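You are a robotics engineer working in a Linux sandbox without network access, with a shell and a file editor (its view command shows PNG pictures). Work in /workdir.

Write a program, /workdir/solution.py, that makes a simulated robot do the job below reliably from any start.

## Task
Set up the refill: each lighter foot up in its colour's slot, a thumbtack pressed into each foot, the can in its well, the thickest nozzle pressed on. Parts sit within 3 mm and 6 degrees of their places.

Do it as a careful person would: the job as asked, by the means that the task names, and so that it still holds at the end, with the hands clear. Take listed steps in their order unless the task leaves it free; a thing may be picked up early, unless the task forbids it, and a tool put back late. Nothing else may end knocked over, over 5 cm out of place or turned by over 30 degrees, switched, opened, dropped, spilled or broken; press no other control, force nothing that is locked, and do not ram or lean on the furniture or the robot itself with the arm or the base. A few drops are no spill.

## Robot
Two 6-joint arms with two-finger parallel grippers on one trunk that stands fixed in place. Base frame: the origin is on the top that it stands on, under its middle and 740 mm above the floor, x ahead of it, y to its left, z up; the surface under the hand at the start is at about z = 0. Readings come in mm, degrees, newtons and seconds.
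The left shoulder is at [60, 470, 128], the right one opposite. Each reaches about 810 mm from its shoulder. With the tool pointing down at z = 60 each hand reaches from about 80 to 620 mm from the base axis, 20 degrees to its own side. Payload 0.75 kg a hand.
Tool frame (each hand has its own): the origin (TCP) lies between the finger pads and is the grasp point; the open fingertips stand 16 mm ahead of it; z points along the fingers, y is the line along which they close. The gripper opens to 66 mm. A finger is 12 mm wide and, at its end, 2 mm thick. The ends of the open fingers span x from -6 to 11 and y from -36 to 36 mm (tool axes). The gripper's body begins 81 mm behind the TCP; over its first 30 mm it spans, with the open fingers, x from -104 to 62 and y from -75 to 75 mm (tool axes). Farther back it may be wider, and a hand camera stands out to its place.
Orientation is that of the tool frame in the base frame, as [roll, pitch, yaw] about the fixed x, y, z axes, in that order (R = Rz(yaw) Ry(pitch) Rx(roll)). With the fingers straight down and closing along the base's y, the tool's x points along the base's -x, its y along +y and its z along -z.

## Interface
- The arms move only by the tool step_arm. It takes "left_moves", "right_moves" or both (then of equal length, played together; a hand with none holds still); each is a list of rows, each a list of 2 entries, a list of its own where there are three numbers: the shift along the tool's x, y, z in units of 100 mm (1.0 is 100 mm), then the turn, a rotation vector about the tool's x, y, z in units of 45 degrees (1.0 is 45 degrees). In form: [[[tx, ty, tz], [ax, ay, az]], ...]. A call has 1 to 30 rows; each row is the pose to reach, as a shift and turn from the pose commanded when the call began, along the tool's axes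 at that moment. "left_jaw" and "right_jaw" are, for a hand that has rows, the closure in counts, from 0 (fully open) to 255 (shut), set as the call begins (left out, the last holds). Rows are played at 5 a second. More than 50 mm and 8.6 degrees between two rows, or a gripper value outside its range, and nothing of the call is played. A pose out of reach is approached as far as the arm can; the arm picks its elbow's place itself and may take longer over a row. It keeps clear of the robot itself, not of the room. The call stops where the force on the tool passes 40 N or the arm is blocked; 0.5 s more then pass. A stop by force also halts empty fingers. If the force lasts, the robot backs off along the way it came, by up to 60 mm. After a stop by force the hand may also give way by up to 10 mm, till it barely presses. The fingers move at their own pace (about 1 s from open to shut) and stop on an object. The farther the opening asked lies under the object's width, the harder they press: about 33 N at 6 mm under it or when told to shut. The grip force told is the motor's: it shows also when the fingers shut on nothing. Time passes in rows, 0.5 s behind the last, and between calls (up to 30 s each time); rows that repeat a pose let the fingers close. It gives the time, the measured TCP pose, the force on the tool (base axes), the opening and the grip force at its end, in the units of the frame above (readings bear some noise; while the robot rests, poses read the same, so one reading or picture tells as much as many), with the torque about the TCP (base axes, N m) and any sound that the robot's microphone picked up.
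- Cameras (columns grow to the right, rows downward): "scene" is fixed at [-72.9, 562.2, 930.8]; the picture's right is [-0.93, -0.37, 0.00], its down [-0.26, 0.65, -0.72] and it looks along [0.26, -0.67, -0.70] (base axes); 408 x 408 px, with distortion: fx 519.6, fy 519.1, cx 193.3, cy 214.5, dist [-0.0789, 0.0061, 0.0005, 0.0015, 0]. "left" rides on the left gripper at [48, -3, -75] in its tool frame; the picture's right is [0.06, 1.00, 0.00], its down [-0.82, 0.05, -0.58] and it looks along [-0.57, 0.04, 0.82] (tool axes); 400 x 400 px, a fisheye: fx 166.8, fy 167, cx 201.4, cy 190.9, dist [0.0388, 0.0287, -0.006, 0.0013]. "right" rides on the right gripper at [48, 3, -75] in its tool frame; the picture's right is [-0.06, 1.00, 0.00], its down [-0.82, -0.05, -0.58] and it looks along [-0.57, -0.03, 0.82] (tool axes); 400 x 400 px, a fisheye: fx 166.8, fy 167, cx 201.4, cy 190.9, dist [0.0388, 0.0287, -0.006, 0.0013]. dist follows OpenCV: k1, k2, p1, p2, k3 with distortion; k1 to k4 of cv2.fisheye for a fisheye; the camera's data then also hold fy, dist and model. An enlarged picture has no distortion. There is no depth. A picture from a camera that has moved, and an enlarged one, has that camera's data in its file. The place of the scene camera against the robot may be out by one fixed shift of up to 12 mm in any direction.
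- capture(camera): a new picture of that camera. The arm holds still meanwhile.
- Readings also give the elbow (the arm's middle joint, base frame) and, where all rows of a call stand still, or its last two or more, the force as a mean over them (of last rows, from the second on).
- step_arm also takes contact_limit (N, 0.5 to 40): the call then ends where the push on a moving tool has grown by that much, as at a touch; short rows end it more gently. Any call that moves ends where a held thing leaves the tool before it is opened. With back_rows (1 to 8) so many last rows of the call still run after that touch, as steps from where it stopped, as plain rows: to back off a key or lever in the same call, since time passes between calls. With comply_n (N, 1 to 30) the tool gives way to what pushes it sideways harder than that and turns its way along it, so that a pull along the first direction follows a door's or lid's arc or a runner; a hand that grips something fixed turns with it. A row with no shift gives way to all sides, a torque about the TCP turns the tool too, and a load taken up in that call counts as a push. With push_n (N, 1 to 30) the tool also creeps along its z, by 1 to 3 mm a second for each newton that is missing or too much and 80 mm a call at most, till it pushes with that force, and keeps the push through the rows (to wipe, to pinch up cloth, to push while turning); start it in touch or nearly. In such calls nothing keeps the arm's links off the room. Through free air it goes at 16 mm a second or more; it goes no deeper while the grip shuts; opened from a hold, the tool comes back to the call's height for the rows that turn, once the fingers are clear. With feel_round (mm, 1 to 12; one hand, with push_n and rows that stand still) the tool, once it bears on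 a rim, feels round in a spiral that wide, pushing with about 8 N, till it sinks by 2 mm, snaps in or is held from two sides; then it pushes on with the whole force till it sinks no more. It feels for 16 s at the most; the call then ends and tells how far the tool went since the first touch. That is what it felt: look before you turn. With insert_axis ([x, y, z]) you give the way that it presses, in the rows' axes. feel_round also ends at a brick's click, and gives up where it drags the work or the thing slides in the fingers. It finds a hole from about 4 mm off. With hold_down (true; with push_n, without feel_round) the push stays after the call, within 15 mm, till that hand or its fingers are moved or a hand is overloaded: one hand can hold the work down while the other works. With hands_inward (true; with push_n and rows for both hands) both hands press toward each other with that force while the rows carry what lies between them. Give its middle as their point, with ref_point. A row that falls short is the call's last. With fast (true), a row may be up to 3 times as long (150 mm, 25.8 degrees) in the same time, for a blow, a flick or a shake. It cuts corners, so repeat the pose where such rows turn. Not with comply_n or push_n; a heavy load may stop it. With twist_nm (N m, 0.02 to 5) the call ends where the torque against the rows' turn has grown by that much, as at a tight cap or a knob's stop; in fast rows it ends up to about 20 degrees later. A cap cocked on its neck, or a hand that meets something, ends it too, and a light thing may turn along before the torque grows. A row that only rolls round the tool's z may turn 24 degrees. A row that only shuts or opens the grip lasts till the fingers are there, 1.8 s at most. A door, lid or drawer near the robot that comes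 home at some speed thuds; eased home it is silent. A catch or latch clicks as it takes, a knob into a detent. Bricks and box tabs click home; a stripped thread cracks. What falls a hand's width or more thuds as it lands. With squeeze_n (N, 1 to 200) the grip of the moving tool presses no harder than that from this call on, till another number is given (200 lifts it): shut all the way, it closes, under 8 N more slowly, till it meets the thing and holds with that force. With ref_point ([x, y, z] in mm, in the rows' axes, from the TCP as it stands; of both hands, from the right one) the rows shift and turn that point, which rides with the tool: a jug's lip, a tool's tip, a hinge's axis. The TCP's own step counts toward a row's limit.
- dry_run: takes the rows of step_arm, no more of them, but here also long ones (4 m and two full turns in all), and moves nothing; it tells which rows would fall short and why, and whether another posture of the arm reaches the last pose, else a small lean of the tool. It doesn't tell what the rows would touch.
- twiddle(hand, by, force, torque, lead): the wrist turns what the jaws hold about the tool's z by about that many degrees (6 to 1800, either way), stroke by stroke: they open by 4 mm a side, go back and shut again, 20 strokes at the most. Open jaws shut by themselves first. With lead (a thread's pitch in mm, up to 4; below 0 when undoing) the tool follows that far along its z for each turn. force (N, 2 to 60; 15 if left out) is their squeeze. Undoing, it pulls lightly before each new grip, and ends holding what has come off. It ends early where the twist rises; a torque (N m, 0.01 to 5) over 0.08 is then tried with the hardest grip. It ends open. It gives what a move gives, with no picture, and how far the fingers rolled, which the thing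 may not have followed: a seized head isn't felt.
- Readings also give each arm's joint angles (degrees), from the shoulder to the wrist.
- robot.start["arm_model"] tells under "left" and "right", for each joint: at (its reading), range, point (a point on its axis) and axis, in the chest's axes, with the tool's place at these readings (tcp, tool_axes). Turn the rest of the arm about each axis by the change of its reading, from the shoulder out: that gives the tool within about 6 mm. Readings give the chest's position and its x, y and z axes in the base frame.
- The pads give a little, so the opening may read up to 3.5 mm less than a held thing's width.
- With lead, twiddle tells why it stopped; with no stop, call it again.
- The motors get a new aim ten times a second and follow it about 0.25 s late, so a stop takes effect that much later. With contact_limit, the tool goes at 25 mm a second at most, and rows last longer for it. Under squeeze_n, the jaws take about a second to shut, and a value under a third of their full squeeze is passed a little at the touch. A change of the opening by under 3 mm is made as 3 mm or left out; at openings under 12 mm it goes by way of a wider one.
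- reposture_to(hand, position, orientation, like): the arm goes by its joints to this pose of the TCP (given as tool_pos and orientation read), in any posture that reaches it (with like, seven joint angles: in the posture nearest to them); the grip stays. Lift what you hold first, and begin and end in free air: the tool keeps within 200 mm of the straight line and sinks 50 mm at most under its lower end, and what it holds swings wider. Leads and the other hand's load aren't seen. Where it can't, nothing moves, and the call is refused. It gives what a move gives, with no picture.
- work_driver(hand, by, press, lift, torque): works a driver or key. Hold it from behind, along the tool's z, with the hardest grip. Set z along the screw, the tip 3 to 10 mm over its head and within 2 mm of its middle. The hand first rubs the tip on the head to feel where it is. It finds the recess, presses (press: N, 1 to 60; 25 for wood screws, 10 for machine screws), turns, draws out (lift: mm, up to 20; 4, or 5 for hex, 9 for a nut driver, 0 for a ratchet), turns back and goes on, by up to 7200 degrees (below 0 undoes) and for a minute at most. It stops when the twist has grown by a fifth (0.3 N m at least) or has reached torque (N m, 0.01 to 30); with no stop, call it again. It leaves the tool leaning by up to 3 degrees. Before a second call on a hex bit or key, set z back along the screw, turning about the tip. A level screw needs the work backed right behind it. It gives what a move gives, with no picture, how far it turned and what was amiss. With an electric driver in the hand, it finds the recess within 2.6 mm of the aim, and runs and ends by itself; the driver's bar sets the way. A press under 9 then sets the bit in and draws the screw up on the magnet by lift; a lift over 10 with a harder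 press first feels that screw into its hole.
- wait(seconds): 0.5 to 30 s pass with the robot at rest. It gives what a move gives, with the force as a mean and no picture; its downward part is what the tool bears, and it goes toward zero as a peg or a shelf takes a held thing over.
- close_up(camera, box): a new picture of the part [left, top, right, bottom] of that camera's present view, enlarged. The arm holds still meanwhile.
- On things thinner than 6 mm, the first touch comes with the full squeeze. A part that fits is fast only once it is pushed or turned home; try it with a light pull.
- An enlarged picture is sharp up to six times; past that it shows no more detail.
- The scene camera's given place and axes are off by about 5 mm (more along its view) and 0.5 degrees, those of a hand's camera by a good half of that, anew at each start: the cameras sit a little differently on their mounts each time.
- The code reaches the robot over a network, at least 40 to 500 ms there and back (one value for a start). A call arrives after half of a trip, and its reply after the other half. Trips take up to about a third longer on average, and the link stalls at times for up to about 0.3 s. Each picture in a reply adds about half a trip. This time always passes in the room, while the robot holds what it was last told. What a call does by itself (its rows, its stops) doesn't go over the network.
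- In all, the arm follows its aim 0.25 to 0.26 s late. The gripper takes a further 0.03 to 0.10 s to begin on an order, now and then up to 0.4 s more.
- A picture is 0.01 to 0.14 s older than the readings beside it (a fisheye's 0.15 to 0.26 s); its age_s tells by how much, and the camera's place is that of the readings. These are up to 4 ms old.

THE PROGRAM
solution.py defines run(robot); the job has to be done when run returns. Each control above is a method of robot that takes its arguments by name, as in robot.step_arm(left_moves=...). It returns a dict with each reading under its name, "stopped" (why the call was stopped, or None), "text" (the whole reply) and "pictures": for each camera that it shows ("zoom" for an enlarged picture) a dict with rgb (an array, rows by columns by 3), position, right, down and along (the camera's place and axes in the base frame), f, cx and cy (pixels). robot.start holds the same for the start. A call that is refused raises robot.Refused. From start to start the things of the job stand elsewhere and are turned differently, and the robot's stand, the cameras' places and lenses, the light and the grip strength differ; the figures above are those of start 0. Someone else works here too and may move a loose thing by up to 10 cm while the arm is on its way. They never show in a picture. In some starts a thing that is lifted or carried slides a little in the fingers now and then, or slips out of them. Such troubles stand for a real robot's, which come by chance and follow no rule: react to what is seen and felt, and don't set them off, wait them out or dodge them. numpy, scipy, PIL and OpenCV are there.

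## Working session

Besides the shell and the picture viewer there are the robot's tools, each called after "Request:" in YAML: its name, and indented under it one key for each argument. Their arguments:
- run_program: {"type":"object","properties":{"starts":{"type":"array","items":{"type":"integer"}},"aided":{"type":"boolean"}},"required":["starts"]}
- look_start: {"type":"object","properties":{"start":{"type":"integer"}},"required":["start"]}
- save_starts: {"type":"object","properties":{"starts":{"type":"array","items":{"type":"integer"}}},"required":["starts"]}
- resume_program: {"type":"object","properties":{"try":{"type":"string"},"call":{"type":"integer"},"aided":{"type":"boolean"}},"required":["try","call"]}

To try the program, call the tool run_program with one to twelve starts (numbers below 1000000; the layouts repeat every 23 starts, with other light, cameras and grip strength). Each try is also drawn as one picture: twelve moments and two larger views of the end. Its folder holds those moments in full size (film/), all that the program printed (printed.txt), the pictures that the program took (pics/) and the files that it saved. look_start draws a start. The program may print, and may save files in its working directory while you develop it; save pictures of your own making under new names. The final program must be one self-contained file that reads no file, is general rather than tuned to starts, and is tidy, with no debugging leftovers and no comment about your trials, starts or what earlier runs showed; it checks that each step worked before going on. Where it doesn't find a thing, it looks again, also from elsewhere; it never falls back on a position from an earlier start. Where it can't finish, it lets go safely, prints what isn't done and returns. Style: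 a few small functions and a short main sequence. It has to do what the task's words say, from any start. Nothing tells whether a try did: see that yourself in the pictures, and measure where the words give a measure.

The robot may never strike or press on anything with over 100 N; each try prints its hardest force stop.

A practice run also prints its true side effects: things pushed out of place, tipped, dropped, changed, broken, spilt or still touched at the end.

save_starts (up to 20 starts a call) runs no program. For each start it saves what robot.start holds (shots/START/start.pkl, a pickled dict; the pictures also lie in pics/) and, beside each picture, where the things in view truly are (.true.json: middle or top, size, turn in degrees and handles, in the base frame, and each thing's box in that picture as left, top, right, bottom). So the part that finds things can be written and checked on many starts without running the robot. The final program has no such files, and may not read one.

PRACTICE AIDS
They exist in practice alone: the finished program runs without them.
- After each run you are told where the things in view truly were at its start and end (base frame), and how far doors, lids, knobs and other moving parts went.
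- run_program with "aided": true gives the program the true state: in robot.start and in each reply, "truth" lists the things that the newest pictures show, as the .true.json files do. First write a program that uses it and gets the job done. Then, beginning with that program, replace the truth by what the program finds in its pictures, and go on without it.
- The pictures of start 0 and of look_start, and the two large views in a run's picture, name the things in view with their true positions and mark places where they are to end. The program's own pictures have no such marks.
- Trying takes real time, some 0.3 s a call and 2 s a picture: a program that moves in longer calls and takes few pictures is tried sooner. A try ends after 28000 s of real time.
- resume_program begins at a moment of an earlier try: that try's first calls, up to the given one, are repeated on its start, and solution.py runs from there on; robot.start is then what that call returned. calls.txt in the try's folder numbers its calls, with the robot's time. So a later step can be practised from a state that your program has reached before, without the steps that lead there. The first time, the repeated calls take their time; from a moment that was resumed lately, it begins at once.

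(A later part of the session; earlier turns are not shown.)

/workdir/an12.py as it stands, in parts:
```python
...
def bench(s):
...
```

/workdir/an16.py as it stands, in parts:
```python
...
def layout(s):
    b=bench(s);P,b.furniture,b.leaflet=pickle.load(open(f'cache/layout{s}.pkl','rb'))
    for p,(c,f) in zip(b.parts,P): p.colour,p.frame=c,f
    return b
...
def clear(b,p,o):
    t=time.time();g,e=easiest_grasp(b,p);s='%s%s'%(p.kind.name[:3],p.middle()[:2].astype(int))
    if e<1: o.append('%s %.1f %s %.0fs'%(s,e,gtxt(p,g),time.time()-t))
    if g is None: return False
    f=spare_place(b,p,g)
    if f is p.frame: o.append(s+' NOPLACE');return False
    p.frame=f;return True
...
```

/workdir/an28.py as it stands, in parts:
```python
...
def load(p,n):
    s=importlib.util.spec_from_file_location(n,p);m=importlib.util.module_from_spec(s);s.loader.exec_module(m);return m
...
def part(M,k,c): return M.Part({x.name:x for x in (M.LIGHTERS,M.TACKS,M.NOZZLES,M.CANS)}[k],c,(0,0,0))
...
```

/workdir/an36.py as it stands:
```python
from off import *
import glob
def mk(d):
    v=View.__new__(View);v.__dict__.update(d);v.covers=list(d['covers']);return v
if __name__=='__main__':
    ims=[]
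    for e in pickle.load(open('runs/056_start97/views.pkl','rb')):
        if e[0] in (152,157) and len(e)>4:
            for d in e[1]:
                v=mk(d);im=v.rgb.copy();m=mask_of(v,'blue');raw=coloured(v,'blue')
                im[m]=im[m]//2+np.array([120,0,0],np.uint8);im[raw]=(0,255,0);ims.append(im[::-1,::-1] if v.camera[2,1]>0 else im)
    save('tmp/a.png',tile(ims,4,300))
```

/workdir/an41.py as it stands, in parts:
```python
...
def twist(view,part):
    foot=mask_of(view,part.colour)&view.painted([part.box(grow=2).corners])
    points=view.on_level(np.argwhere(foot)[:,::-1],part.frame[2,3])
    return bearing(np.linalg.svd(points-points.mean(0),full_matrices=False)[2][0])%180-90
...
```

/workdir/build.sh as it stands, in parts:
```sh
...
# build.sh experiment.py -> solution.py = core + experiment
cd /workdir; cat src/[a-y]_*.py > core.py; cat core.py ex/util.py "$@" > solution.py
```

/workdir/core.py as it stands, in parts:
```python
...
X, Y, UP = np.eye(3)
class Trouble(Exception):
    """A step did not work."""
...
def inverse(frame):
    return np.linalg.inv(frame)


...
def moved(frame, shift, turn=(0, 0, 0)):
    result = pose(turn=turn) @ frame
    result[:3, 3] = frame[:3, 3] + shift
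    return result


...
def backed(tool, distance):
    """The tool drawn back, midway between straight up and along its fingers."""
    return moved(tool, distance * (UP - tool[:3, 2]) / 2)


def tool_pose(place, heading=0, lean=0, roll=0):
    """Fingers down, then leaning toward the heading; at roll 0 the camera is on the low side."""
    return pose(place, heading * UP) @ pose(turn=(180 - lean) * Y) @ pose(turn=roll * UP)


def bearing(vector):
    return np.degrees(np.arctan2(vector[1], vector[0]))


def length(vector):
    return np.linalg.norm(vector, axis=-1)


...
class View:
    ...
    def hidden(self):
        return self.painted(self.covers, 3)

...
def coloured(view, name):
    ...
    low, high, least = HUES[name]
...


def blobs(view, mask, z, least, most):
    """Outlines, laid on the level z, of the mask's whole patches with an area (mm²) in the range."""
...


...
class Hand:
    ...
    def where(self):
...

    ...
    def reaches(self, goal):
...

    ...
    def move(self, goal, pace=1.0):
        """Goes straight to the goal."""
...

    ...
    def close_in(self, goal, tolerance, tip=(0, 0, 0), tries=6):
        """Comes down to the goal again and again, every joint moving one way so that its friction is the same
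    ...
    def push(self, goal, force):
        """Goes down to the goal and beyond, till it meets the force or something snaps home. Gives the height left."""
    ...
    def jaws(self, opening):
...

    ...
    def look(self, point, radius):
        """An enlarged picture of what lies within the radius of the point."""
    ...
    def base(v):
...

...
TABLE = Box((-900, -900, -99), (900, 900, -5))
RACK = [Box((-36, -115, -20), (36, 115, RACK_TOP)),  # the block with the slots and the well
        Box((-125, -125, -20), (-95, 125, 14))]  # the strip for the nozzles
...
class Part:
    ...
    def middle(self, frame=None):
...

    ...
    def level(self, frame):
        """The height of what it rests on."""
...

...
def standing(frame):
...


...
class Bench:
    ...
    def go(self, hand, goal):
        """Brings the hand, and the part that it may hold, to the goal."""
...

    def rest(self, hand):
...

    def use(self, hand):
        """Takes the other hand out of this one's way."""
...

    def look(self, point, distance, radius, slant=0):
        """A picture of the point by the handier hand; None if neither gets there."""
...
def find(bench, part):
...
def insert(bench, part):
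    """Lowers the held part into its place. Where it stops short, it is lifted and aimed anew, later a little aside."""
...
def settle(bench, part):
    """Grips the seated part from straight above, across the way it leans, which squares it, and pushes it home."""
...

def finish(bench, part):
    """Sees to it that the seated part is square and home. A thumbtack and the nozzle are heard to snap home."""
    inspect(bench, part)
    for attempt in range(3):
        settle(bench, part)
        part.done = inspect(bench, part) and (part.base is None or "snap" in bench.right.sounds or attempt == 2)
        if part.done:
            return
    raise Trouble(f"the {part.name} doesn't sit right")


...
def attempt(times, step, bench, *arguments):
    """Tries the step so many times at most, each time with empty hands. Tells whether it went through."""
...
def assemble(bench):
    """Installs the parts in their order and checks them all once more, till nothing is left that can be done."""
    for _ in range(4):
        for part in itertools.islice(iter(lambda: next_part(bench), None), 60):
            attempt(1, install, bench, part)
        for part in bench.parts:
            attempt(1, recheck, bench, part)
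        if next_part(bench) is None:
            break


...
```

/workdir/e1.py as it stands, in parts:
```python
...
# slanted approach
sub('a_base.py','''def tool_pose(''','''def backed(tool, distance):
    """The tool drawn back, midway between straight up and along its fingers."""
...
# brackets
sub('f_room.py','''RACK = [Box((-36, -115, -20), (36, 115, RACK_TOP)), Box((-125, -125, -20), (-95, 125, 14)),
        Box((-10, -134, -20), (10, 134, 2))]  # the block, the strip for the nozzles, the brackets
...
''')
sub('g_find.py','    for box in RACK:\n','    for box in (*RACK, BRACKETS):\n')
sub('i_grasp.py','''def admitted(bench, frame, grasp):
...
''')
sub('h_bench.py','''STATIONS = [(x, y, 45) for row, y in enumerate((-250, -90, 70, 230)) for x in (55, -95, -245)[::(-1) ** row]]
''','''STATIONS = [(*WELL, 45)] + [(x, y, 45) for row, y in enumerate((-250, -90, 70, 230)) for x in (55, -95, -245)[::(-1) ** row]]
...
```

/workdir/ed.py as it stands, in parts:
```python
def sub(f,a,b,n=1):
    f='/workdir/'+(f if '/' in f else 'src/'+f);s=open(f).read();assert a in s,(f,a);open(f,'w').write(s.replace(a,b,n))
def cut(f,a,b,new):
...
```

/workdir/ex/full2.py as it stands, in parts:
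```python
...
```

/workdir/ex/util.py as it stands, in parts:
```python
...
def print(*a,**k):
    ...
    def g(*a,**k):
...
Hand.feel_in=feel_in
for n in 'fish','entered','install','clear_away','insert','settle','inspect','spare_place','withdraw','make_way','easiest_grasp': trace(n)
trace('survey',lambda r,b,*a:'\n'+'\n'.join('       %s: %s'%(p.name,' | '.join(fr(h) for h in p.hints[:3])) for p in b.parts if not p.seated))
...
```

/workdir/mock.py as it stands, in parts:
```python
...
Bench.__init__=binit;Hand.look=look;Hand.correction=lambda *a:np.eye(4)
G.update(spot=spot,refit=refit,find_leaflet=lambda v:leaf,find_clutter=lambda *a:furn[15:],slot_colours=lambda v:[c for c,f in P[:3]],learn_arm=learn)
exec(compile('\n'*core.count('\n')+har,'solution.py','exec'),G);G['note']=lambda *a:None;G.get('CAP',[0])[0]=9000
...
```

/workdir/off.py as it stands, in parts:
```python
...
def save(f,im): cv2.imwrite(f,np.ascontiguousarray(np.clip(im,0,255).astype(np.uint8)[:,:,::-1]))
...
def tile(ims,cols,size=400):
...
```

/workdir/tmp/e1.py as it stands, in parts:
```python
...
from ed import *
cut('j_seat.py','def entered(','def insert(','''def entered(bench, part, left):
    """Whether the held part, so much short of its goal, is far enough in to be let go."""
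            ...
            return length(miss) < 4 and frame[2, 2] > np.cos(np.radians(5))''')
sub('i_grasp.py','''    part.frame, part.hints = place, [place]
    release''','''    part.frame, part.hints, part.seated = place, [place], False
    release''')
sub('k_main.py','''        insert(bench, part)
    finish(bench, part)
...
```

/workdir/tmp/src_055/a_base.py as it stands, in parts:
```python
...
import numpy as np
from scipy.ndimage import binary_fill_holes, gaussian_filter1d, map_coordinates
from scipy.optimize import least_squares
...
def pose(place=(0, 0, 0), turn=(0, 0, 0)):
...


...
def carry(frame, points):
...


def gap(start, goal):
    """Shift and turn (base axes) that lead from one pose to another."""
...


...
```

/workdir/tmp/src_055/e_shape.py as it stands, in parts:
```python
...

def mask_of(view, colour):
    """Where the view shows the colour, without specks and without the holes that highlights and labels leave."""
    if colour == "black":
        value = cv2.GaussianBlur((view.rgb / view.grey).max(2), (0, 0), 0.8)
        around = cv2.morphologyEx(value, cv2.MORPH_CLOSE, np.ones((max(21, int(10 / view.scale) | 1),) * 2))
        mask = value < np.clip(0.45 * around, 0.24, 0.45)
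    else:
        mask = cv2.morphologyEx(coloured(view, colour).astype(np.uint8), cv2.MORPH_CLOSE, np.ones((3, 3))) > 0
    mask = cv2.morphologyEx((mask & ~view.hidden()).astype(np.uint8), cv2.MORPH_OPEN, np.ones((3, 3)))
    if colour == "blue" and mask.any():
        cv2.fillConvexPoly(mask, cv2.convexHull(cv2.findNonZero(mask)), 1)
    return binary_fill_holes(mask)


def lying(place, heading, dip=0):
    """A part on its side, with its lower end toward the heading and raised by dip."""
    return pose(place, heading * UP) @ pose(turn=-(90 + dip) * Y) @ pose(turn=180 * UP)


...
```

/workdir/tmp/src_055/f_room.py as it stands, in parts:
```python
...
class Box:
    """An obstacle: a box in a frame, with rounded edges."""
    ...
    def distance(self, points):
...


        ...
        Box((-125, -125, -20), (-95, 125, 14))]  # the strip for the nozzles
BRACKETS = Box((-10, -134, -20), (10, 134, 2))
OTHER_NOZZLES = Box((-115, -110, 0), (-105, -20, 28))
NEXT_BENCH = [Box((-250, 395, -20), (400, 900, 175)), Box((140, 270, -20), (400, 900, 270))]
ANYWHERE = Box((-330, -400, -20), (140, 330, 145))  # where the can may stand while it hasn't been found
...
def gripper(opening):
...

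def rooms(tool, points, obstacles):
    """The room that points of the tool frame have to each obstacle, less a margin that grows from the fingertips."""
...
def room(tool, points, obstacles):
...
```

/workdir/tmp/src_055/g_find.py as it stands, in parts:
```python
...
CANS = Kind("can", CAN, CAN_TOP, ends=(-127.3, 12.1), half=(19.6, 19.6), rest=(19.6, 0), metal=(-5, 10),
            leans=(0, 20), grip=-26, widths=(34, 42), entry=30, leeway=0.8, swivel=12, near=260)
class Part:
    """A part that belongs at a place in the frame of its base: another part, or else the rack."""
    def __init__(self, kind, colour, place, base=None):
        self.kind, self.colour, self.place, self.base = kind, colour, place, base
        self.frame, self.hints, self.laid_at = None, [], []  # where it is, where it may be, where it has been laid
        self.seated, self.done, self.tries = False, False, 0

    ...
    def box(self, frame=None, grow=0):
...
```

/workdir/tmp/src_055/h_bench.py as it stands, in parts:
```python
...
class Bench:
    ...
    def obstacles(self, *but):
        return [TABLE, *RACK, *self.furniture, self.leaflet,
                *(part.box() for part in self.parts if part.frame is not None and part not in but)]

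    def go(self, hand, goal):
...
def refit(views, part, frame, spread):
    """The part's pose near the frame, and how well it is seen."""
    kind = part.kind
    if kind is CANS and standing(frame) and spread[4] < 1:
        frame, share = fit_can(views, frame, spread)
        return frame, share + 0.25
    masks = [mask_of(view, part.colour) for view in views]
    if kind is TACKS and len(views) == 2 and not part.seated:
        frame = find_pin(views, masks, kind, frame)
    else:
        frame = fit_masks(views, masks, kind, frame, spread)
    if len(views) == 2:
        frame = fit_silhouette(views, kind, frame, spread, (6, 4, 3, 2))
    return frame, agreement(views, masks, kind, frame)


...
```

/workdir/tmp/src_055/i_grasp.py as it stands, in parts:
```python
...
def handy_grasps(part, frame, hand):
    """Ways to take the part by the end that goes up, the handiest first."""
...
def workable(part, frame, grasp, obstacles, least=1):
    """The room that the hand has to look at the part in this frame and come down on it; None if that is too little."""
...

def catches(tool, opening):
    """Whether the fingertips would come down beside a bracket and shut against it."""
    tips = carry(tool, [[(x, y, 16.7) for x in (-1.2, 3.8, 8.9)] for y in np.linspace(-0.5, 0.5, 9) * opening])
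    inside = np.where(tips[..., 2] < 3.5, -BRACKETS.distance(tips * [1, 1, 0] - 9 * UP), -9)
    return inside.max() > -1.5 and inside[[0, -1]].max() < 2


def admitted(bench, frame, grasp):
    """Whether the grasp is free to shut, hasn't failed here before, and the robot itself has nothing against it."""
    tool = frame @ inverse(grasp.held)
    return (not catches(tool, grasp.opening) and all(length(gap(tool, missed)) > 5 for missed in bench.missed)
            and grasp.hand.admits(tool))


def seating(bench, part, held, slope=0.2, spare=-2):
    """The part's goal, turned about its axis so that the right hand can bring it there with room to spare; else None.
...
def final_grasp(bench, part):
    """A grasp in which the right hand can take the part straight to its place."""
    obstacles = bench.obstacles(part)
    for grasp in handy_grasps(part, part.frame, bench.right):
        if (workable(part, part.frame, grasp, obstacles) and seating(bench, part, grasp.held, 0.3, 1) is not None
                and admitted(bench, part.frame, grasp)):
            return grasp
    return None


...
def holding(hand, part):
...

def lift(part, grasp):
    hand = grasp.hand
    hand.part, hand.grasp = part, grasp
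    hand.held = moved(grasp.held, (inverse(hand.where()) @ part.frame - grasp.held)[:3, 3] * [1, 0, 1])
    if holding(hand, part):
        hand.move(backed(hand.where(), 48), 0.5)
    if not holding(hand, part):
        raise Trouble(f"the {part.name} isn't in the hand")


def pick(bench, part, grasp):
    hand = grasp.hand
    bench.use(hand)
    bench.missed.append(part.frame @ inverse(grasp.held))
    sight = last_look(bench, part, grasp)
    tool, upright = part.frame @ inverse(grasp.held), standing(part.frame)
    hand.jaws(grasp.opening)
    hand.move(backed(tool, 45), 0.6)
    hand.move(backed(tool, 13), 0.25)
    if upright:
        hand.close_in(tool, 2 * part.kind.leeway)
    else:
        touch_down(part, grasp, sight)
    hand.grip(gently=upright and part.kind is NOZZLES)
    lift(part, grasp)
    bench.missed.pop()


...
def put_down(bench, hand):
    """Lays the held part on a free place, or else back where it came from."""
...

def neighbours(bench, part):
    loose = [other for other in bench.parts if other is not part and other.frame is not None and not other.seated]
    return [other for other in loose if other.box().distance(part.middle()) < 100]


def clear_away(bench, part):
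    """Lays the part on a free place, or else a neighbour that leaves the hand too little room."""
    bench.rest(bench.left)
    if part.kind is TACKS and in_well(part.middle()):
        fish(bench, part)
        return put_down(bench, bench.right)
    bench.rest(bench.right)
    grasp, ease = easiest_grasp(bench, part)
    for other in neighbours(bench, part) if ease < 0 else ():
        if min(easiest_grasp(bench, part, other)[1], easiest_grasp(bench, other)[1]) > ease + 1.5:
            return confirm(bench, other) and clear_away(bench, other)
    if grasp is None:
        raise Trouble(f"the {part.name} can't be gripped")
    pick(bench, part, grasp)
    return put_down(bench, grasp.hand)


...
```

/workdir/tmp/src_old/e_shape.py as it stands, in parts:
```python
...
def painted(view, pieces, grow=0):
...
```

```bash
cd /workdir && cat > /tmp/p1.py <<'EOF'
import sys;sys.path.insert(0,'/workdir')
from ed import *
# 1. done parts count as obstacles at their places
sub('g_find.py','''        self.kind, self.colour, self.place, self.base = kind, colour, place, base
''','''        self.kind, self.colour, self.place, self.base = kind, colour, place, base
        self.home = base.home @ pose(place) if base else pose(place)
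''')
sub('h_bench.py','''        return [TABLE, *RACK, *self.furniture, self.leaflet,
                *(part.box() for part in self.parts if part.frame is not None and part not in but)]
''','''        parts = [part for part in self.parts if part.frame is not None and part not in but]
        boxes = [part.box(part.home if part.done else part.frame) for part in parts]
        return [TABLE, *RACK, *self.furniture, self.leaflet, *boxes]
''')
sub('i_grasp.py','''    obstacles = bench.obstacles(part)
    for grasp in handy_grasps(part, part.frame, bench.right):
        if (workable(part, part.frame, grasp, obstacles) and seating(bench, part, grasp.held, 0.3, 1) is not None
''','''    obstacles, spare = bench.obstacles(part), 1 if part.tries < 2 else -1.5
    for grasp in handy_grasps(part, part.frame, bench.right):
        if (workable(part, part.frame, grasp, obstacles) and seating(bench, part, grasp.held, 0.3, spare) is not None
''')
# 2. blue patches
sub('a_base.py','import binary_fill_holes, gaussian','import binary_fill_holes, binary_propagation, gaussian')
cut('e_shape.py','def mask_of','def lying','''def mask_of(view, colour, seed=True):
    """Where the view shows the colour, without specks and without the holes that highlights and labels leave.
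    The can's label parts its blue, so the blue patches that touch the seed are joined."""
    if colour == "black":
        value = cv2.GaussianBlur((view.rgb / view.grey).max(2), (0, 0), 0.8)
        around = cv2.morphologyEx(value, cv2.MORPH_CLOSE, np.ones((max(21, int(10 / view.scale) | 1),) * 2))
        mask = value < np.clip(0.45 * around, 0.24, 0.45)
    else:
        mask = cv2.morphologyEx(coloured(view, colour).astype(np.uint8), cv2.MORPH_CLOSE, np.ones((3, 3))) > 0
    mask = cv2.morphologyEx((mask & ~view.hidden()).astype(np.uint8), cv2.MORPH_OPEN, np.ones((3, 3)))
    if colour == "blue" and np.any(mask & seed):
        mask = binary_propagation(mask & seed, mask=mask).astype(np.uint8)
        cv2.fillConvexPoly(mask, cv2.convexHull(cv2.findNonZero(mask)), 1)
    return binary_fill_holes(mask)


def expected(view, kind, frame):
    """Where the view should show the kind's colour, away from its bare pieces."""
    pieces, bare = ([carry(frame, piece) for piece in shape] for shape in (kind.shape, kind.bare))
    return view.painted(pieces) & ~view.painted(bare, 5)


''')
sub('h_bench.py','masks = [mask_of(view, part.colour) for view in views]','masks = [mask_of(view, part.colour, expected(view, kind, frame)) for view in views]')
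EOF
python /tmp/p1.py && ./build.sh ex/full2.py && cat off.py | head -40 && cat > an44.py <<'EOF'
from an36 import *
ims=[]
for e in pickle.load(open('runs/056_start97/views.pkl','rb')):
    if e[0] in (152,157) and len(e)>4:
        V=[mk(d) for d in e[1]]
        for v in V:
            im=v.rgb.copy();m=mask_of(v,'blue',expected(v,CANS,e[4]));raw=coloured(v,'blue')
            im[m]=im[m]//2+np.array([120,0,0],np.uint8);im[raw&~m]=(0,255,0);ims.append(im[::-1,::-1] if v.camera[2,1]>0 else im)
        p=Part(CANS,'blue',(0,0,0));F,sc=refit(V,p,e[4],e[5]);print(e[0],e[7],sc,gap(e[4],F),gap(e[4],e[6]))
save('tmp/a.png',tile(ims,4,300))
EOF
python an44.py
```

```text
import pickle,numpy as np,cv2,sys,glob
from core import *
np.set_printoptions(precision=2,suppress=True,linewidth=200)
def mkview(d):
    v=View.__new__(View);v.__dict__.update(d);return v
def save(f,im): cv2.imwrite(f,np.ascontiguousarray(np.clip(im,0,255).astype(np.uint8)[:,:,::-1]))
def ortho(v,x0,x1,y0,y1,z,s):
    xs=x1-(np.arange(int((x1-x0)*s))+.5)/s;ys=y1-(np.arange(int((y1-y0)*s))+.5)/s
    Xx,Yy=np.meshgrid(xs,ys,indexing='ij');P=np.stack([Xx,Yy,np.full(Xx.shape,z)],-1)
    uv=v.pixels(P).astype(np.float32)
    return cv2.remap(v.rgb,uv[...,0],uv[...,1],cv2.INTER_CUBIC),v.holds(P)
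def grid(im,x1,y1,s,step=10):
    im=np.clip(im,0,255).astype(np.uint8).copy();o=im.copy()
    for i in range(0,im.shape[0],int(step*s)): cv2.line(o,(0,i),(im.shape[1],i),(0,255,255),1);cv2.putText(im,str(int(x1-i/s)),(0,i),0,.35,(255,255,255),1)
    for j in range(0,im.shape[1],int(step*s)): cv2.line(o,(j,0),(j,im.shape[0]),(0,255,255),1);cv2.putText(im,str(int(y1-j/s)),(j,10+10*(j//int(step*s)%2)),0,.35,(255,255,255),1)
    return cv2.addWeighted(im,.8,o,.2,0)
def tile(ims,cols,size=400):
    ims=[cv2.resize(np.clip(i,0,255).astype(np.uint8),(size,size),interpolation=cv2.INTER_CUBIC if i.shape[0]<size else cv2.INTER_AREA) for i in ims]
    while len(ims)%cols: ims.append(ims[0]*0)
    return np.vstack([np.hstack(ims[i:i+cols]) for i in range(0,len(ims),cols)])
def drawn(v,shape,frame,covers=(),gain=1.3):
    im=np.clip(v.rgb*gain,0,255).astype(np.uint8).copy()
    h=painted(v,covers,3)
    cv2.drawContours(im,cv2.findContours(h.astype(np.uint8),0,1)[0],-1,(0,120,255),1)
    for p in v.pixels(carry(frame,rim_points(v,shape,frame,h))): cv2.circle(im,tuple((p*16).astype(int)),12,(255,0,255),-1,16,4)
    return im
152 0.7177914110429447 0.8671883096693958 [-0.64  0.2   0.75  0.31  0.06  0.  ] [-1.88  0.99  0.65 -4.68 -7.15  0.17]
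157 0.7091022277557917 0.8647612042242421 [-0.23  0.61  1.68 -0.97  0.05  0.  ] [-0.35  1.36  0.17 -5.4  -6.76  0.21]
```

View /workdir/tmp/a.png

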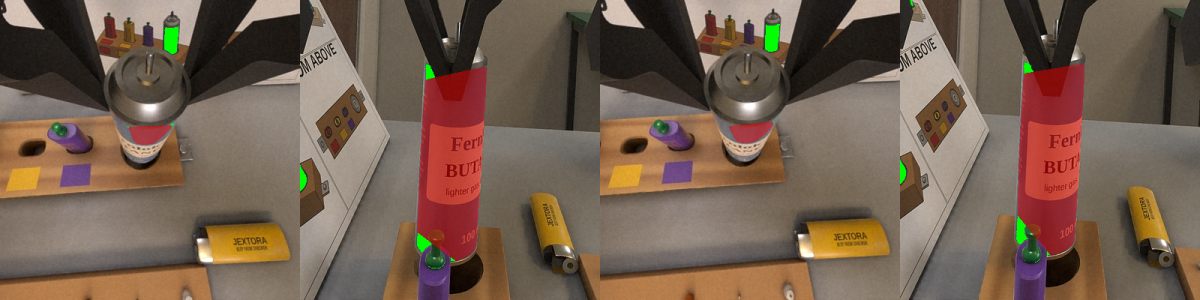

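```bash
cd /workdir && cat > an45.py <<'EOF'
from an36 import *
import os
p=Part(CANS,'blue',(0,0,0));n=0;bad=0
for f in sorted(glob.glob('runs/05[2-6]_*/views.pkl')):
    for e in pickle.load(open(f,'rb')):
        if len(e)>4 and e[2]=='can' and not (standing(e[4]) and e[5][4]<1):
            V=[mk(d) for d in e[1]];F,sc=refit(V,p,e[4],e[5]);g=gap(e[6],F);n+=1
            if length(g[:3])>.7 or length(g[3:])>1 or sc<e[7]-.04: print(f[5:17],e[0],len(V),'%.2f>%.2f'%(e[7],sc),g)
print(n)
EOF
ls runs | tail -30 | tr '\n' ' '; timeout 550 python an45.py
```

```text
051_start82 052_start3 053_start82 054_start54 054_start56 054_start71 054_start82 054_start83 054_start87 054_start88 054_start89 054_start90 054_start91 055_start100 055_start101 055_start102 055_start103 055_start92 055_start93 055_start94 055_start95 055_start96 055_start97 055_start98 055_start99 056_start100 056_start101 056_start103 056_start95 056_start97 056_start101 110 2 0.84>0.85 [ 0.26  1.58  1.87 -0.82  0.16  0.  ]
056_start97/ 152 2 0.72>0.87 [ 1.24 -0.79  0.1   4.99  7.21 -0.15]
056_start97/ 157 2 0.71>0.86 [ 0.12 -0.75  1.51  4.43  6.8  -0.27]
056_start97/ 162 2 0.72>0.86 [ 1.34 -0.88 -0.08  5.16  7.02 -0.17]
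056_start97/ 167 2 0.71>0.86 [1.6  0.74 0.29 2.26 7.19 0.02]
056_start97/ 172 2 0.71>0.86 [ 0.01 -1.68 -1.74  6.35  6.82 -0.26]
056_start97/ 177 2 0.72>0.87 [ 1.48 -0.35  0.14  4.5   7.44 -0.17]
056_start97/ 182 2 0.72>0.86 [ 1.43 -0.71  0.12  5.58  7.88 -0.27]
35
```

```bash
cd /workdir && for i in 39 40 41; do echo "--- $i"; cat an$i.py; done; cat lg.sh; ./lg.sh 101 | grep -v SHORT | grep -n -i -B12 -A6 "FORCE" | cut -c1-220 | head -70
```

```text
--- 39
from an37 import *
R=[];ims=[]
for run in sys.argv[1:]:
    E=[e for e in pickle.load(open(f'runs/{run}/views.pkl','rb')) if len(e)>4 and e[2]=='lighter' and len(e[1])==2 and e[5][2]==8 and e[1][0]['camera'][2,2]<-.9]
    for k,e in enumerate(E[-3:]):
        p=Part(LIGHTERS,e[3],(0,0,0));p.seated=True;V=[mk(d) for d in e[1]];sh=[register(v) for v in V]
        i=int(np.argmin(np.abs(np.array(SLOT_YS)-e[4][1,3])));G=np.array([6,SLOT_YS[i],87]);t=TRUTH[run][i]-90
        F,sc=refit(V,p,pose(G),(2,2,8,.3,.3,0));v=V[0];m=mask_of(v,p.colour)
        A=fit_masks([v],[m],LIGHTERS,F,(1,1,3,0,0,8))
        Bq=fit_silhouette([v],LIGHTERS,A,(1,1,3,0,0,8),(4,3,2))
        C=fit_silhouette([v],LIGHTERS,F,(1,1,3,1,1,8),(6,4,3,2))
        V2=[mk(d) for d in e[1]];F2,_=refit(V2,p,pose(G),(2,2,8,.3,.3,0));D=fit_silhouette(V2[:1],LIGHTERS,F2,(1,1,3,0,0,8),(6,4,3,2))
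        R.append([bearing(x[:3,0])-t for x in (A,Bq,C,D)]+[sh[0][1][5],t])
pickle.dump(np.array(R),open('tmp/reg_%s.pkl'%sys.argv[1],'wb'))
--- 40
import json,os
from off import *
ims=[]
for f in sorted(glob.glob('runs/055_start100/pics/*zoom.json'),key=lambda p:int(os.path.basename(p).split('_')[0])):
    j=json.load(open(f));p=np.array(j['position']);a=np.array(j['along']);t=p+a*(87-p[2])/a[2]
    if abs(p[0]-361)<25 and abs(p[1]+175)<22 and a[2]<-.85 and p[2]<275:
        im=cv2.imread(f[:-4]+'png')[:,:,::-1];im=np.clip(im*(170/np.percentile(im,85)),0,255).astype(np.uint8)[80:330,80:330].copy()
        cv2.putText(im,os.path.basename(f)[:5],(4,22),0,.7,(255,255,0),2);ims.append(im)
print(len(ims));save('tmp/a.png',tile(ims[:8],4,300))
--- 41
from an37 import *
def twist(view,part):
    foot=mask_of(view,part.colour)&view.painted([part.box(grow=2).corners])
    points=view.on_level(np.argwhere(foot)[:,::-1],part.frame[2,3])
    return bearing(np.linalg.svd(points-points.mean(0),full_matrices=False)[2][0])%180-90
err=[];pairs=[]
for run in TRUTH:
    E=[e for e in pickle.load(open(f'runs/{run}/views.pkl','rb')) if len(e)>4 and e[2]=='lighter' and len(e[1])==2 and e[5][2]==8 and e[1][0]['camera'][2,2]<-.9]
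    last=max(e[0] for e in E);o=[[],[],[]]
    for e in E:
        p=Part(LIGHTERS,e[3],(0,0,0));p.frame=e[6];v=mk(e[1][0]);v.covers=v.covers[:2];i=int(np.argmin(np.abs(np.array(SLOT_YS)-e[4][1,3])))
        o[i].append(twist(v,p))
        if e[0]>last-8: err.append(o[i][-1]-(TRUTH[run][i]-90))
    pairs+=[x[:2] for x in o if len(x)>1]
    print(run,' | '.join(' '.join('%.1f'%a for a in x)+' (%d)'%(t-90) for x,t in zip(o,TRUTH[run])))
print(len(err),np.mean(err),np.std(err),np.abs(err).max())
#!/bin/bash
# lg.sh start [from-regex] : compact log of the newest run of that start
f=$(ls -d /workdir/runs/*_start$1 | tail -1)/log.txt
sed -n "/${2:-survey}/,\$p" $f | sed 's/  */ /g; s/\[ /[/g; s/-0\. /0 /g; s/-0\.\]/0]/g; s/\. / /g; s/\.\]/]/g' | cut -c1-230
68- 599 #314 easiest_grasp black nozzle
69- 599 #320 = <left open21> -6.47 
70- 599 #320 easiest_grasp black nozzle tack red lighter
71- 599 #326 = <left open21> -6.47 
72- 599 #326 easiest_grasp tack red lighter
73- 599 #327 = <right open24> 3.15 
74- 599 #327 pick black nozzle <left open21>
75- 683 #333 refit@12 nozzle [-3.2 119.2 5.8] down176 0.90 moved [1.5 0.4 0 ] dz0.0
76- 683 #333 spot@13 ['[-3.2 119.2 5.8] down176 0.90']
77- 715 #342 close_in 6 [1 -0.2 2 ] [-0.2 -0.1 0 ]
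78- 716 #343 push 3.0:14(-0.9,0.3) lat [-0.9 0.3] F [-5.4 15 14.1] w 20.7
79- 723 #349 grip 9.5/33N/5
80: 724 #350 ** left stopped in row 5 (left hand): the force on the tool passed its limit at 48 N (the readings are from after the stop); None [-2.7 131.3 20.9] [0.9 -1.8 2 ]
81: 724 #350 FORCE STOP from [-3 131 21] head-68 lean25 roll180 [63.6 32.8 86.8 3.8 35 146.1] steps [-0.4 0.9 4.4 0 0 0 ] [-3.7 9.5 45.7 0 0 0 ] 5 now [-3 131 21] head-69 lean25 roll180 [63.5 32.8 86.7 4 35.1 145.7] ['g'
82: 724 #350 !! the left arm was stopped: stopped in row 5 (left hand): the force on the tool passed its limit at 48 N (the readings are from after the stop); the commanded pose is now the measured one
83: 724 #350 PRINT Trouble: the left arm was stopped: stopped in row 5 (left hand): the force on the tool passed its limit at 48 N (the readings are from after the stop); the commanded pose is now the measured one.
84- 726 #352 spare_place black nozzle <left open21>
85- 726 #354 = [-124.5 184.5 4.6] down135 
86: 744 #355 ** left stopped in row 3 (left hand): the force on the tool passed its limit at 49 N (the readings are from after the stop); None [-2.7 131.3 20.9] [2 -2.8 1.3]
87: 744 #355 FORCE STOP from [-3 131 21] head-69 lean25 roll180 [63.5 32.8 86.8 4.1 35.1 145.7] steps [0 0 7.2 0 0 0 ] [0 0 49.1 0 0 0 ] 4 now [-3 131 21] head-69 lean25 roll180 [63.5 32.8 86.7 4.2 35.1 145.6] ['go', 'tr
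88- 744 #355 TRAVEL FAILED left [-3 131 21] head-69 lean25 roll180 now [-3 131 21] head-69 lean25 roll180 [63.5 32.8 86.7 4.2 35.1 145.6] goal [-113 191 48] head-109 lean26 roll180 the left arm was stopped: stopped in ro
89: 744 #355 PRINT Trouble: the left arm was stopped: stopped in row 3 (left hand): the force on the tool passed its limit at 49 N (the readings are from after the stop); the commanded pose is now the measured one.
90- 746 #357 spare_place black nozzle <left open21>
91- 746 #359 = [-124.5 184.5 4.6] down135 
92: 770 #360 ** left stopped in row 4 (left hand): the force on the tool passed its limit at 55 N (the readings are from after the stop); None [0.7 132.5 27.7] [-0.6 1.4 4 ]
93: 770 #360 FORCE STOP from [-3 131 21] head-69 lean25 roll180 [63.5 32.8 86.8 4.2 35.1 145.6] steps [0 0 7.2 0 0 0 ] [0 0 49.1 0 0 0 ] 4 now [1 133 28] head-68 lean26 roll180 [63.1 32.1 86.7 4.1 35.4 145.7] ['go', 'tra
94- 770 #360 TRAVEL FAILED left [-3 131 21] head-69 lean25 roll180 now [1 133 28] head-68 lean26 roll180 [63.1 32.1 86.7 4.1 35.4 145.7] goal [-113 191 48] head-109 lean26 roll180 the left arm was stopped: stopped in row
95: 770 #360 PRINT Trouble: the left arm was stopped: stopped in row 4 (left hand): the force on the tool passed its limit at 55 N (the readings are from after the stop); the commanded pose is now the measured one.
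96- 772 #362 spare_place black nozzle <left open21>
97- 772 #364 = [-124.5 184.5 4.6] down135 
98- 813 #373 push 4.0:2(-1.0,1.7) 3.0:1(-1.0,2.1) 0.5:2(-1.0,1.5) 0.6:2 0.3:7 lat [-0.6 0.2] F [-3.1 7.8 6.8] w 3.7
99- 816 #375 install purple lighter
100- 816 #375 make_way blue can
101- 831 #382 spot@14 ['[-140.8 -232 6.9] down92 0.97']
```

```bash
cd /workdir && cat > an46.py <<'EOF'
from an16 import *
for s in range(20):
    b=layout(s);o=[]
    for p in (*b.tacks,b.nozzle):
        if p.frame is not None and min(length(p.middle()[:2]-(0,y)) for y in (126.5,-126.5))<28: o.append((p.kind.name,p.frame[:3,3],round(bearing(-p.frame[:3,2])),standing(p.frame)))
    if o: print(s,o)
EOF
python an46.py; for s in 9 32 55 78 101; do ls -d runs/*_start$s 2>/dev/null | tr '\n' ' '; done; echo; for d in runs/*_start9 runs/*_start32 runs/*_start55 runs/*_start78 runs/*_start101; do [ -f $d/log.txt ] && { echo $d; grep -m1 "black nozzle on the blue can:" $d/log.txt | cut -c1-120; grep -m1 -A9 "pick black nozzle" $d/log.txt | grep -E "pick|refit|push|grip|=|\*\*" | sed 's/  */ /g' | cut -c1-150; }; done
```

```text
8 [('nozzle', array([   6., -143.,   -0.]), -166, np.True_)]
9 [('nozzle', array([ -2., 119.,   6.]), 168, np.False_)]
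19 [('thumbtack', array([   3., -134.,    6.]), -55, np.False_)]
runs/011_start9 runs/012_start9 runs/022_start9 runs/023_start9 runs/037_start9 runs/038_start32 runs/040_start32 runs/044_start55 runs/046_start78 runs/055_start101 runs/056_start101 
runs/012_start9
runs/037_start9
runs/038_start32
       black nozzle on the blue can: [ -2.8 116.9   5.8] down173 | [  2.  -55.9   9.8] down158
 569 #301 pick black nozzle <left open29>
 643 #307 refit@12 nozzle [ -4. 119.1 5.8] down176 0.81 moved [ 0.4 0.3 -0. ] dz0.0
 649 #311 ** left stopped in row 3 (left hand): the force on the tool passed its limit at 52 N (the readings are from after the stop); None [ 5.2 130.
runs/040_start32
       black nozzle on the blue can: [ -3.  117.8   5.8] down168 | [  3.1 -56.4   9.8] down157 | [-106.5 -125.7    3.8] 
 430 #232 pick black nozzle <left open29>
 501 #238 refit@12 nozzle [ -3.8 118.9 5.8] down176 0.87 moved [ 0.7 0.3 -0. ] dz0.0
 508 #242 ** left stopped in row 3 (left hand): the force on the tool passed its limit at 57 N (the readings are from after the stop); None [ 5.5 130.
runs/044_start55
       black nozzle on the blue can: [ -2.  118.2   5.8] down168 | [-106.4 -124.5    3.8] down-171 | [-39.7 320.4   3.8]
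 644 #317 pick black nozzle <left open21>
 730 #323 refit@12 nozzle [ -3.1 119.4 5.8] down177 0.87 moved [ 2. 0.5 -0. ] dz0.0
 744 #328 ** left stopped in row 15 (left hand): the force on the tool passed its limit at 48 N (the readings are from after the stop); None [ 1. 131.
 757 #331 ** left stopped in row 15 (left hand): the force on the tool passed its limit at 47 N (the readings are from after the stop); None [ 1. 131.
 768 #337 push 17.3:6(4.3,0.3) 13.3:8(4.6,0.5) 7.2:6(2.2,0.2) 6.3:7 6.2:10 lat [1.8 0.4] F [ 0.9 2.7 10.4] w 17.8
 774 #342 grip 0.0/25N/10
runs/056_start101
       black nozzle on the blue can: [ -2.5 117.6   5.8] down168 | [-106.5 -124.5    3.8] down-2
 599 #327 pick black nozzle <left open21>
 683 #333 refit@12 nozzle [ -3.2 119.2 5.8] down176 0.90 moved [ 1.5 0.4 -0. ] dz0.0
 716 #343 push 3.0:14(-0.9,0.3) lat [-0.9 0.3] F [-5.4 15. 14.1] w 20.7
 723 #349 grip 9.5/33N/5
 724 #350 ** left stopped in row 5 (left hand): the force on the tool passed its limit at 48 N (the readings are from after the stop); None [ -2.7 131
 724 #350 FORCE STOP from [ -3. 131. 21.] head-68 lean25 roll180 [ 63.6 32.8 86.8 3.8 35. 146.1] steps [-0.4 0.9 4.4 0. 0. 0. ] [-3.7 9.5 45.7 0. 0. 0
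```

```bash
cd /workdir && for d in runs/038_start32 runs/040_start32 runs/044_start55 runs/046_start78; do echo == $d; [ -f $d/log.txt ] && sed -n '/pick black nozzle/,$p' $d/log.txt | grep -v SHORT | awk '/install (purple|red|yellow) lighter/{exit} {print}' | grep -E "pick|refit|push|grip|spot|\*\*|PRINT|= None" | sed 's/  */ /g; s/\[ /[/g' | cut -c1-140 | head -24; cat $d/printed.txt | cut -c1-150 | head -5; done; cat runs/055_start101/printed.txt | cut -c1-150
```

```text
== runs/038_start32
 569 #301 pick black nozzle <left open29>
 643 #307 refit@12 nozzle [-4. 119.1 5.8] down176 0.81 moved [0.4 0.3 -0. ] dz0.0
 643 #307 spot@13 ['[-4. 119.1 5.8] down176 0.81']
 649 #311 ** left stopped in row 3 (left hand): the force on the tool passed its limit at 52 N (the readings are from after the stop); None 
 649 #311 PRINT Trouble: the left arm was stopped: stopped in row 3 (left hand): the force on the tool passed its limit at 52 N (the reading
 669 #320 spot@14 ['[-4.4 119.7 5.8] down176 0.87']
 675 #331 pick black nozzle <left open29>
 755 #338 refit@15 nozzle [-4.1 118.5 5.8] down173 0.45 moved [0.3 -1.2 -0. ] dz0.0
 755 #338 spot@16 ['[5.3 120. 5.8] down28 0.50', '[6.3 120.6 5.8] down31 0.48', '[6.6 120.8 5.8] down35 0.45']
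 755 #338 PRINT Trouble: the black nozzle on the blue can isn't as it was.
    ~~~~~~~~~^^^
  File "solution.py", line 384, in wait
    self.call("wait", seconds=seconds)
    ~~~~~~~~~^^^^^^^^^^^^^^^^^^^^^^^^^
  File "solution.py", line 1554, in call
== runs/040_start32
 430 #232 pick black nozzle <left open29>
 501 #238 refit@12 nozzle [-3.8 118.9 5.8] down176 0.87 moved [0.7 0.3 -0. ] dz0.0
 501 #238 spot@13 ['[-3.8 118.9 5.8] down176 0.87']
 508 #242 ** left stopped in row 3 (left hand): the force on the tool passed its limit at 57 N (the readings are from after the stop); None 
 508 #242 PRINT Trouble: the left arm was stopped: stopped in row 3 (left hand): the force on the tool passed its limit at 57 N (the reading
 533 #254 spot@14 ['[-4.1 119.6 5.8] down176 0.94']
 539 #265 pick black nozzle <left open29>
 613 #272 refit@15 nozzle [-3.8 117.8 5.8] down174 0.69 moved [0.4 -1.8 -0. ] dz0.0
 613 #272 spot@16 ['[-3.8 117.8 5.8] down174 0.69']
 619 #276 ** left stopped in row 3 (left hand): the force on the tool passed its limit at 62 N (the readings are from after the stop); None 
 619 #276 PRINT Trouble: the left arm was stopped: stopped in row 3 (left hand): the force on the tool passed its limit at 62 N (the reading
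== runs/044_start55
 644 #317 pick black nozzle <left open21>
 730 #323 refit@12 nozzle [-3.1 119.4 5.8] down177 0.87 moved [2. 0.5 -0. ] dz0.0
 730 #323 spot@13 ['[-3.1 119.4 5.8] down177 0.87']
 744 #328 ** left stopped in row 15 (left hand): the force on the tool passed its limit at 48 N (the readings are from after the stop); None
 757 #331 ** left stopped in row 15 (left hand): the force on the tool passed its limit at 47 N (the readings are from after the stop); None
 768 #337 push 17.3:6(4.3,0.3) 13.3:8(4.6,0.5) 7.2:6(2.2,0.2) 6.3:7 6.2:10 lat [1.8 0.4] F [0.9 2.7 10.4] w 17.8
 774 #342 grip 0.0/25N/10
 776 #343 PRINT Trouble: the black nozzle on the blue can isn't in the hand.
 800 #354 spot@14 ['[-2.7 119.1 5.8] down179 0.92']
 806 #365 pick black nozzle <left open21>
 892 #372 refit@15 nozzle [-1.9 119.3 5.8] down179 0.87 moved [0.8 0.2 -0. ] dz0.0
 892 #372 spot@16 ['[-1.9 119.3 5.8] down179 0.87']
 927 #382 push 2.9:9(-0.6,-0.4) lat [-0.6 -0.4] F [-1.9 7. 9.4] w 21.0
 960 #392 push 2.2:4(-0.6,-0.7) 0.2:3(-0.8,-0.0) -0.1:6(-0.7,0.0) -0.2:9 lat [-0.6 0.1] F [-1.4 3.5 8.7] w 21.8
 964 #395 grip 12.0/32N/10
 966 #396 = None [5. 132. 20.] head-91 lean23 roll180 w12.0
1002 #419 push 6.8:3(-0.7,-0.5) 5.4:3(-1.2,0.3) 4.1:3(-1.1,0.7) 1.7:2 0.7:4 -0.7:5 -0.7:7 lat [-0.3 -0.1] F [-0.8 3.3 6.6] w 12.0
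== runs/046_start78
Trouble: the left arm was stopped: stopped in row 5 (left hand): the force on the tool passed its limit at 48 N (the readings are from after the stop)
Trouble: the black nozzle on the blue can isn't in the hand.
Trouble: the left hand has lost its hold.
The refill is set up.
Trouble: the green thumbtack on the yellow lighter isn't as it was.
Trouble: the left arm was stopped: stopped in row 4 (left hand): the force on the tool passed its limit at 57 N (the readings are from after the stop)
Trouble: the blue can doesn't sit well in the hand.
Trouble: the black nozzle on the blue can isn't in the hand.
The refill is set up.
```

```bash
cd /workdir && python an16.py 8 9 19 && cat > /tmp/p2.py <<'EOF'
import sys;sys.path.insert(0,'/workdir')
from ed import *
sub('f_room.py','''BRACKETS = Box((-10, -134, -20), (10, 134, 2))
''','''BRACKETS = Box((-10, -134, -20), (10, 134, 2))
SCREW = (0, 126.5)  # on each bracket, with y either way
''')
cut('i_grasp.py','def catches','def admitted','''def catches(tool, opening):
    """Whether the fingertips would come down beside a bracket or its screw and shut against it."""
    tips = carry(tool, [[(x, y, 16.7) for x in (-1.2, 3.8, 8.9)] for y in np.linspace(-0.5, 0.5, 9) * opening])
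    bracket = np.where(tips[..., 2] < 3.5, -BRACKETS.distance(tips * [1, 1, 0] - 9 * UP), -9)
    screw = np.where(tips[..., 2] < 4.5, 3.5 - length(np.abs(tips[..., :2]) - SCREW), -9)
    return any(inside.max() > -1.5 and inside[[0, -1]].max() < 2 for inside in (bracket, screw))


''')
cut('i_grasp.py','def lift','def pick','''def lift(part, grasp):
    hand = grasp.hand
    hand.held = moved(grasp.held, (inverse(hand.where()) @ part.frame - grasp.held)[:3, 3] * [1, 0, 1])
    if holding(hand, part):
        hand.move(backed(hand.where(), 48), 0.5)
    if not holding(hand, part):
        raise Trouble(f"the {part.name} isn't in the hand")
    hand.part, hand.grasp = part, grasp


''')
sub('i_grasp.py','''def neighbours(bench''','''def wedged(part):
    """Whether the part lies between the rack's end and a screw, where the fingers can't get round it."""
    x, y = np.abs(part.middle()[:2])
    return x < 14 and 114 < y < SCREW[1] - 3 and part.level(part.frame) < 10


def sweep(bench, part):
    """Pushes the part along the rack's end till it lies free. The shut fingers slant, to get close to the wall."""
    side = np.sign(part.middle()[1])
    hand = bench.left if side > 0 else bench.right
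    tool = pose((24, 118.5 * side, 0), -32 * side * X) @ tool_pose((0, 0, 0)) @ pose((-3.8, 0, -16.7))
    if room(tool, gripper(0), bench.obstacles(part)) < -6:
        return
    bench.use(hand)
    hand.jaws(0)
    bench.go(hand, moved(tool, 45 * UP))
    hand.close_in(moved(tool, 7 * UP), 0.8)
    tool = moved(tool, (hand.push(tool, 3.5) + 4.5) * UP)
    hand.close_in(tool, 0.8)
    hand.move(moved(tool, -66 * X), 0.15)
    hand.move(backed(hand.where(), 48), 0.5)
    part.hints = [moved(part.frame, -50 * X)]
    find(bench, part)


def neighbours(bench''')
sub('i_grasp.py','''        return put_down(bench, bench.right)
    bench.rest(bench.right)
''','''        return put_down(bench, bench.right)
    if wedged(part):
        sweep(bench, part)
        bench.rest(bench.left)
    bench.rest(bench.right)
''')
EOF
python /tmp/p2.py && ./build.sh ex/full2.py && python an16.py 8 19 && cat > an47.py <<'EOF'
from an16 import *
b=layout(9);p=b.nozzle;print(wedged(p),p.middle(),p.level(p.frame))
for side in (1,-1):
  for x in (24,-10,-42):
    tool = pose((x, 118.5 * side, 0), -32 * side * X) @ tool_pose((0, 0, 0)) @ pose((-3.8, 0, -16.7))
    r=rooms(tool,gripper(0),b.obstacles(p));print(side,x,tool[:3,2],np.sort(r)[:3],np.argsort(r)[:3],b.left.reaches(tool),b.right.reaches(tool))
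for q in b.parts: print(q.name,q.middle() if q.frame is not None else None)
p.frame=moved(p.frame,(-55,0,-2));o=[];clear(b,p,o);print(o)
EOF
python an47.py
```

```text
8 9s n6 
9 83s n8 thu[-42 72] -5.4 R l23 h-2 r0 t0 o37 30s | noz[ 4 117] -6.7 L l23 h-87 r180 t0 o21 30s
19 12s n5 
8 11s n6 
19 13s n5 
True [  4. 117.   5.] 1.2361135570887738
1 24 [ 0. -1. -1.] [ 2.  4. 22.] [ 1  0 19] True False
1 -10 [ 0. -1. -1.] [ 2.  4. 14.] [ 1  0 23] True False
1 -42 [ 0. -1. -1.] [2. 4. 6.] [ 1  0 23] True False
-1 24 [ 0.  1. -1.] [ 2.  4. 31.] [ 1  0 19] False True
-1 -10 [ 0.  1. -1.] [ 2.  4. 16.] [ 1  0 22] False True
-1 -42 [ 0.  1. -1.] [ 2.  4. 14.] [ 1  0 22] False True
purple lighter [-142. -193.    7.]
yellow lighter [-222. -108.    7.]
red lighter [ -54. -225.    7.]
green thumbtack on the purple lighter [-46. 157.   4.]
green thumbtack on the yellow lighter [-70. -44.   4.]
green thumbtack on the red lighter [-43.  72.   4.]
blue can [-180.   72.   70.]
black nozzle on the blue can [  4. 117.   5.]
[]
```

```bash
cd /workdir && cat > /tmp/p3.py <<'EOF'
import sys;sys.path.insert(0,'/workdir')
from ed import *
sub('j_seat.py','''def finish(bench, part):''','''def twist(bench, lighter):
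    """How far the seated lighter is turned in its slot, by the outline of its foot from straight above."""
    top = lighter.frame[:3, 3]
    view = bench.look(top, 190, 25)
    for outline in blobs(view, mask_of(view, lighter.colour), top[2], 200, 400) if view else ():
        if length(outline.mean(0) - top) < 8:
            moments = cv2.moments(outline[:, :2].astype(np.float32))
            return bearing((moments["mu02"] - moments["mu20"], -2 * moments["mu11"])) / 2
    return 0


def straighten(bench, lighter):
    """Squares a lighter again that has turned in its slot since it was put there."""
    for _ in range(2):
        if not lighter.done or abs(twist(bench, lighter)) < 4:
            break
        settle(bench, lighter)


def finish(bench, part):''')
sub('k_main.py','''        for part in bench.parts:
            attempt(1, recheck''','''        for lighter in bench.lighters:
            attempt(1, straighten, bench, lighter)
        for part in bench.parts:
            attempt(1, recheck''')
sub('ex/util.py',"for n in 'fish',","for n in 'twist','sweep','fish',")
sub('mock.py'.join(['./','']),"G.update(spot=spot,","G.update(blobs=lambda *a:[],mask_of=lambda *a:None,spot=spot,")
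EOF
python /tmp/p3.py && ./build.sh ex/full2.py && python lint.py; awk 'length>120' core.py; timeout 500 python mock.py 83; grep -c twist tmp/mock83/log.txt
```

```text
unused run 1768
1505 #1103  PRINT The refill is set up.
1505 #1103  end real 47 cpu 48
3
```

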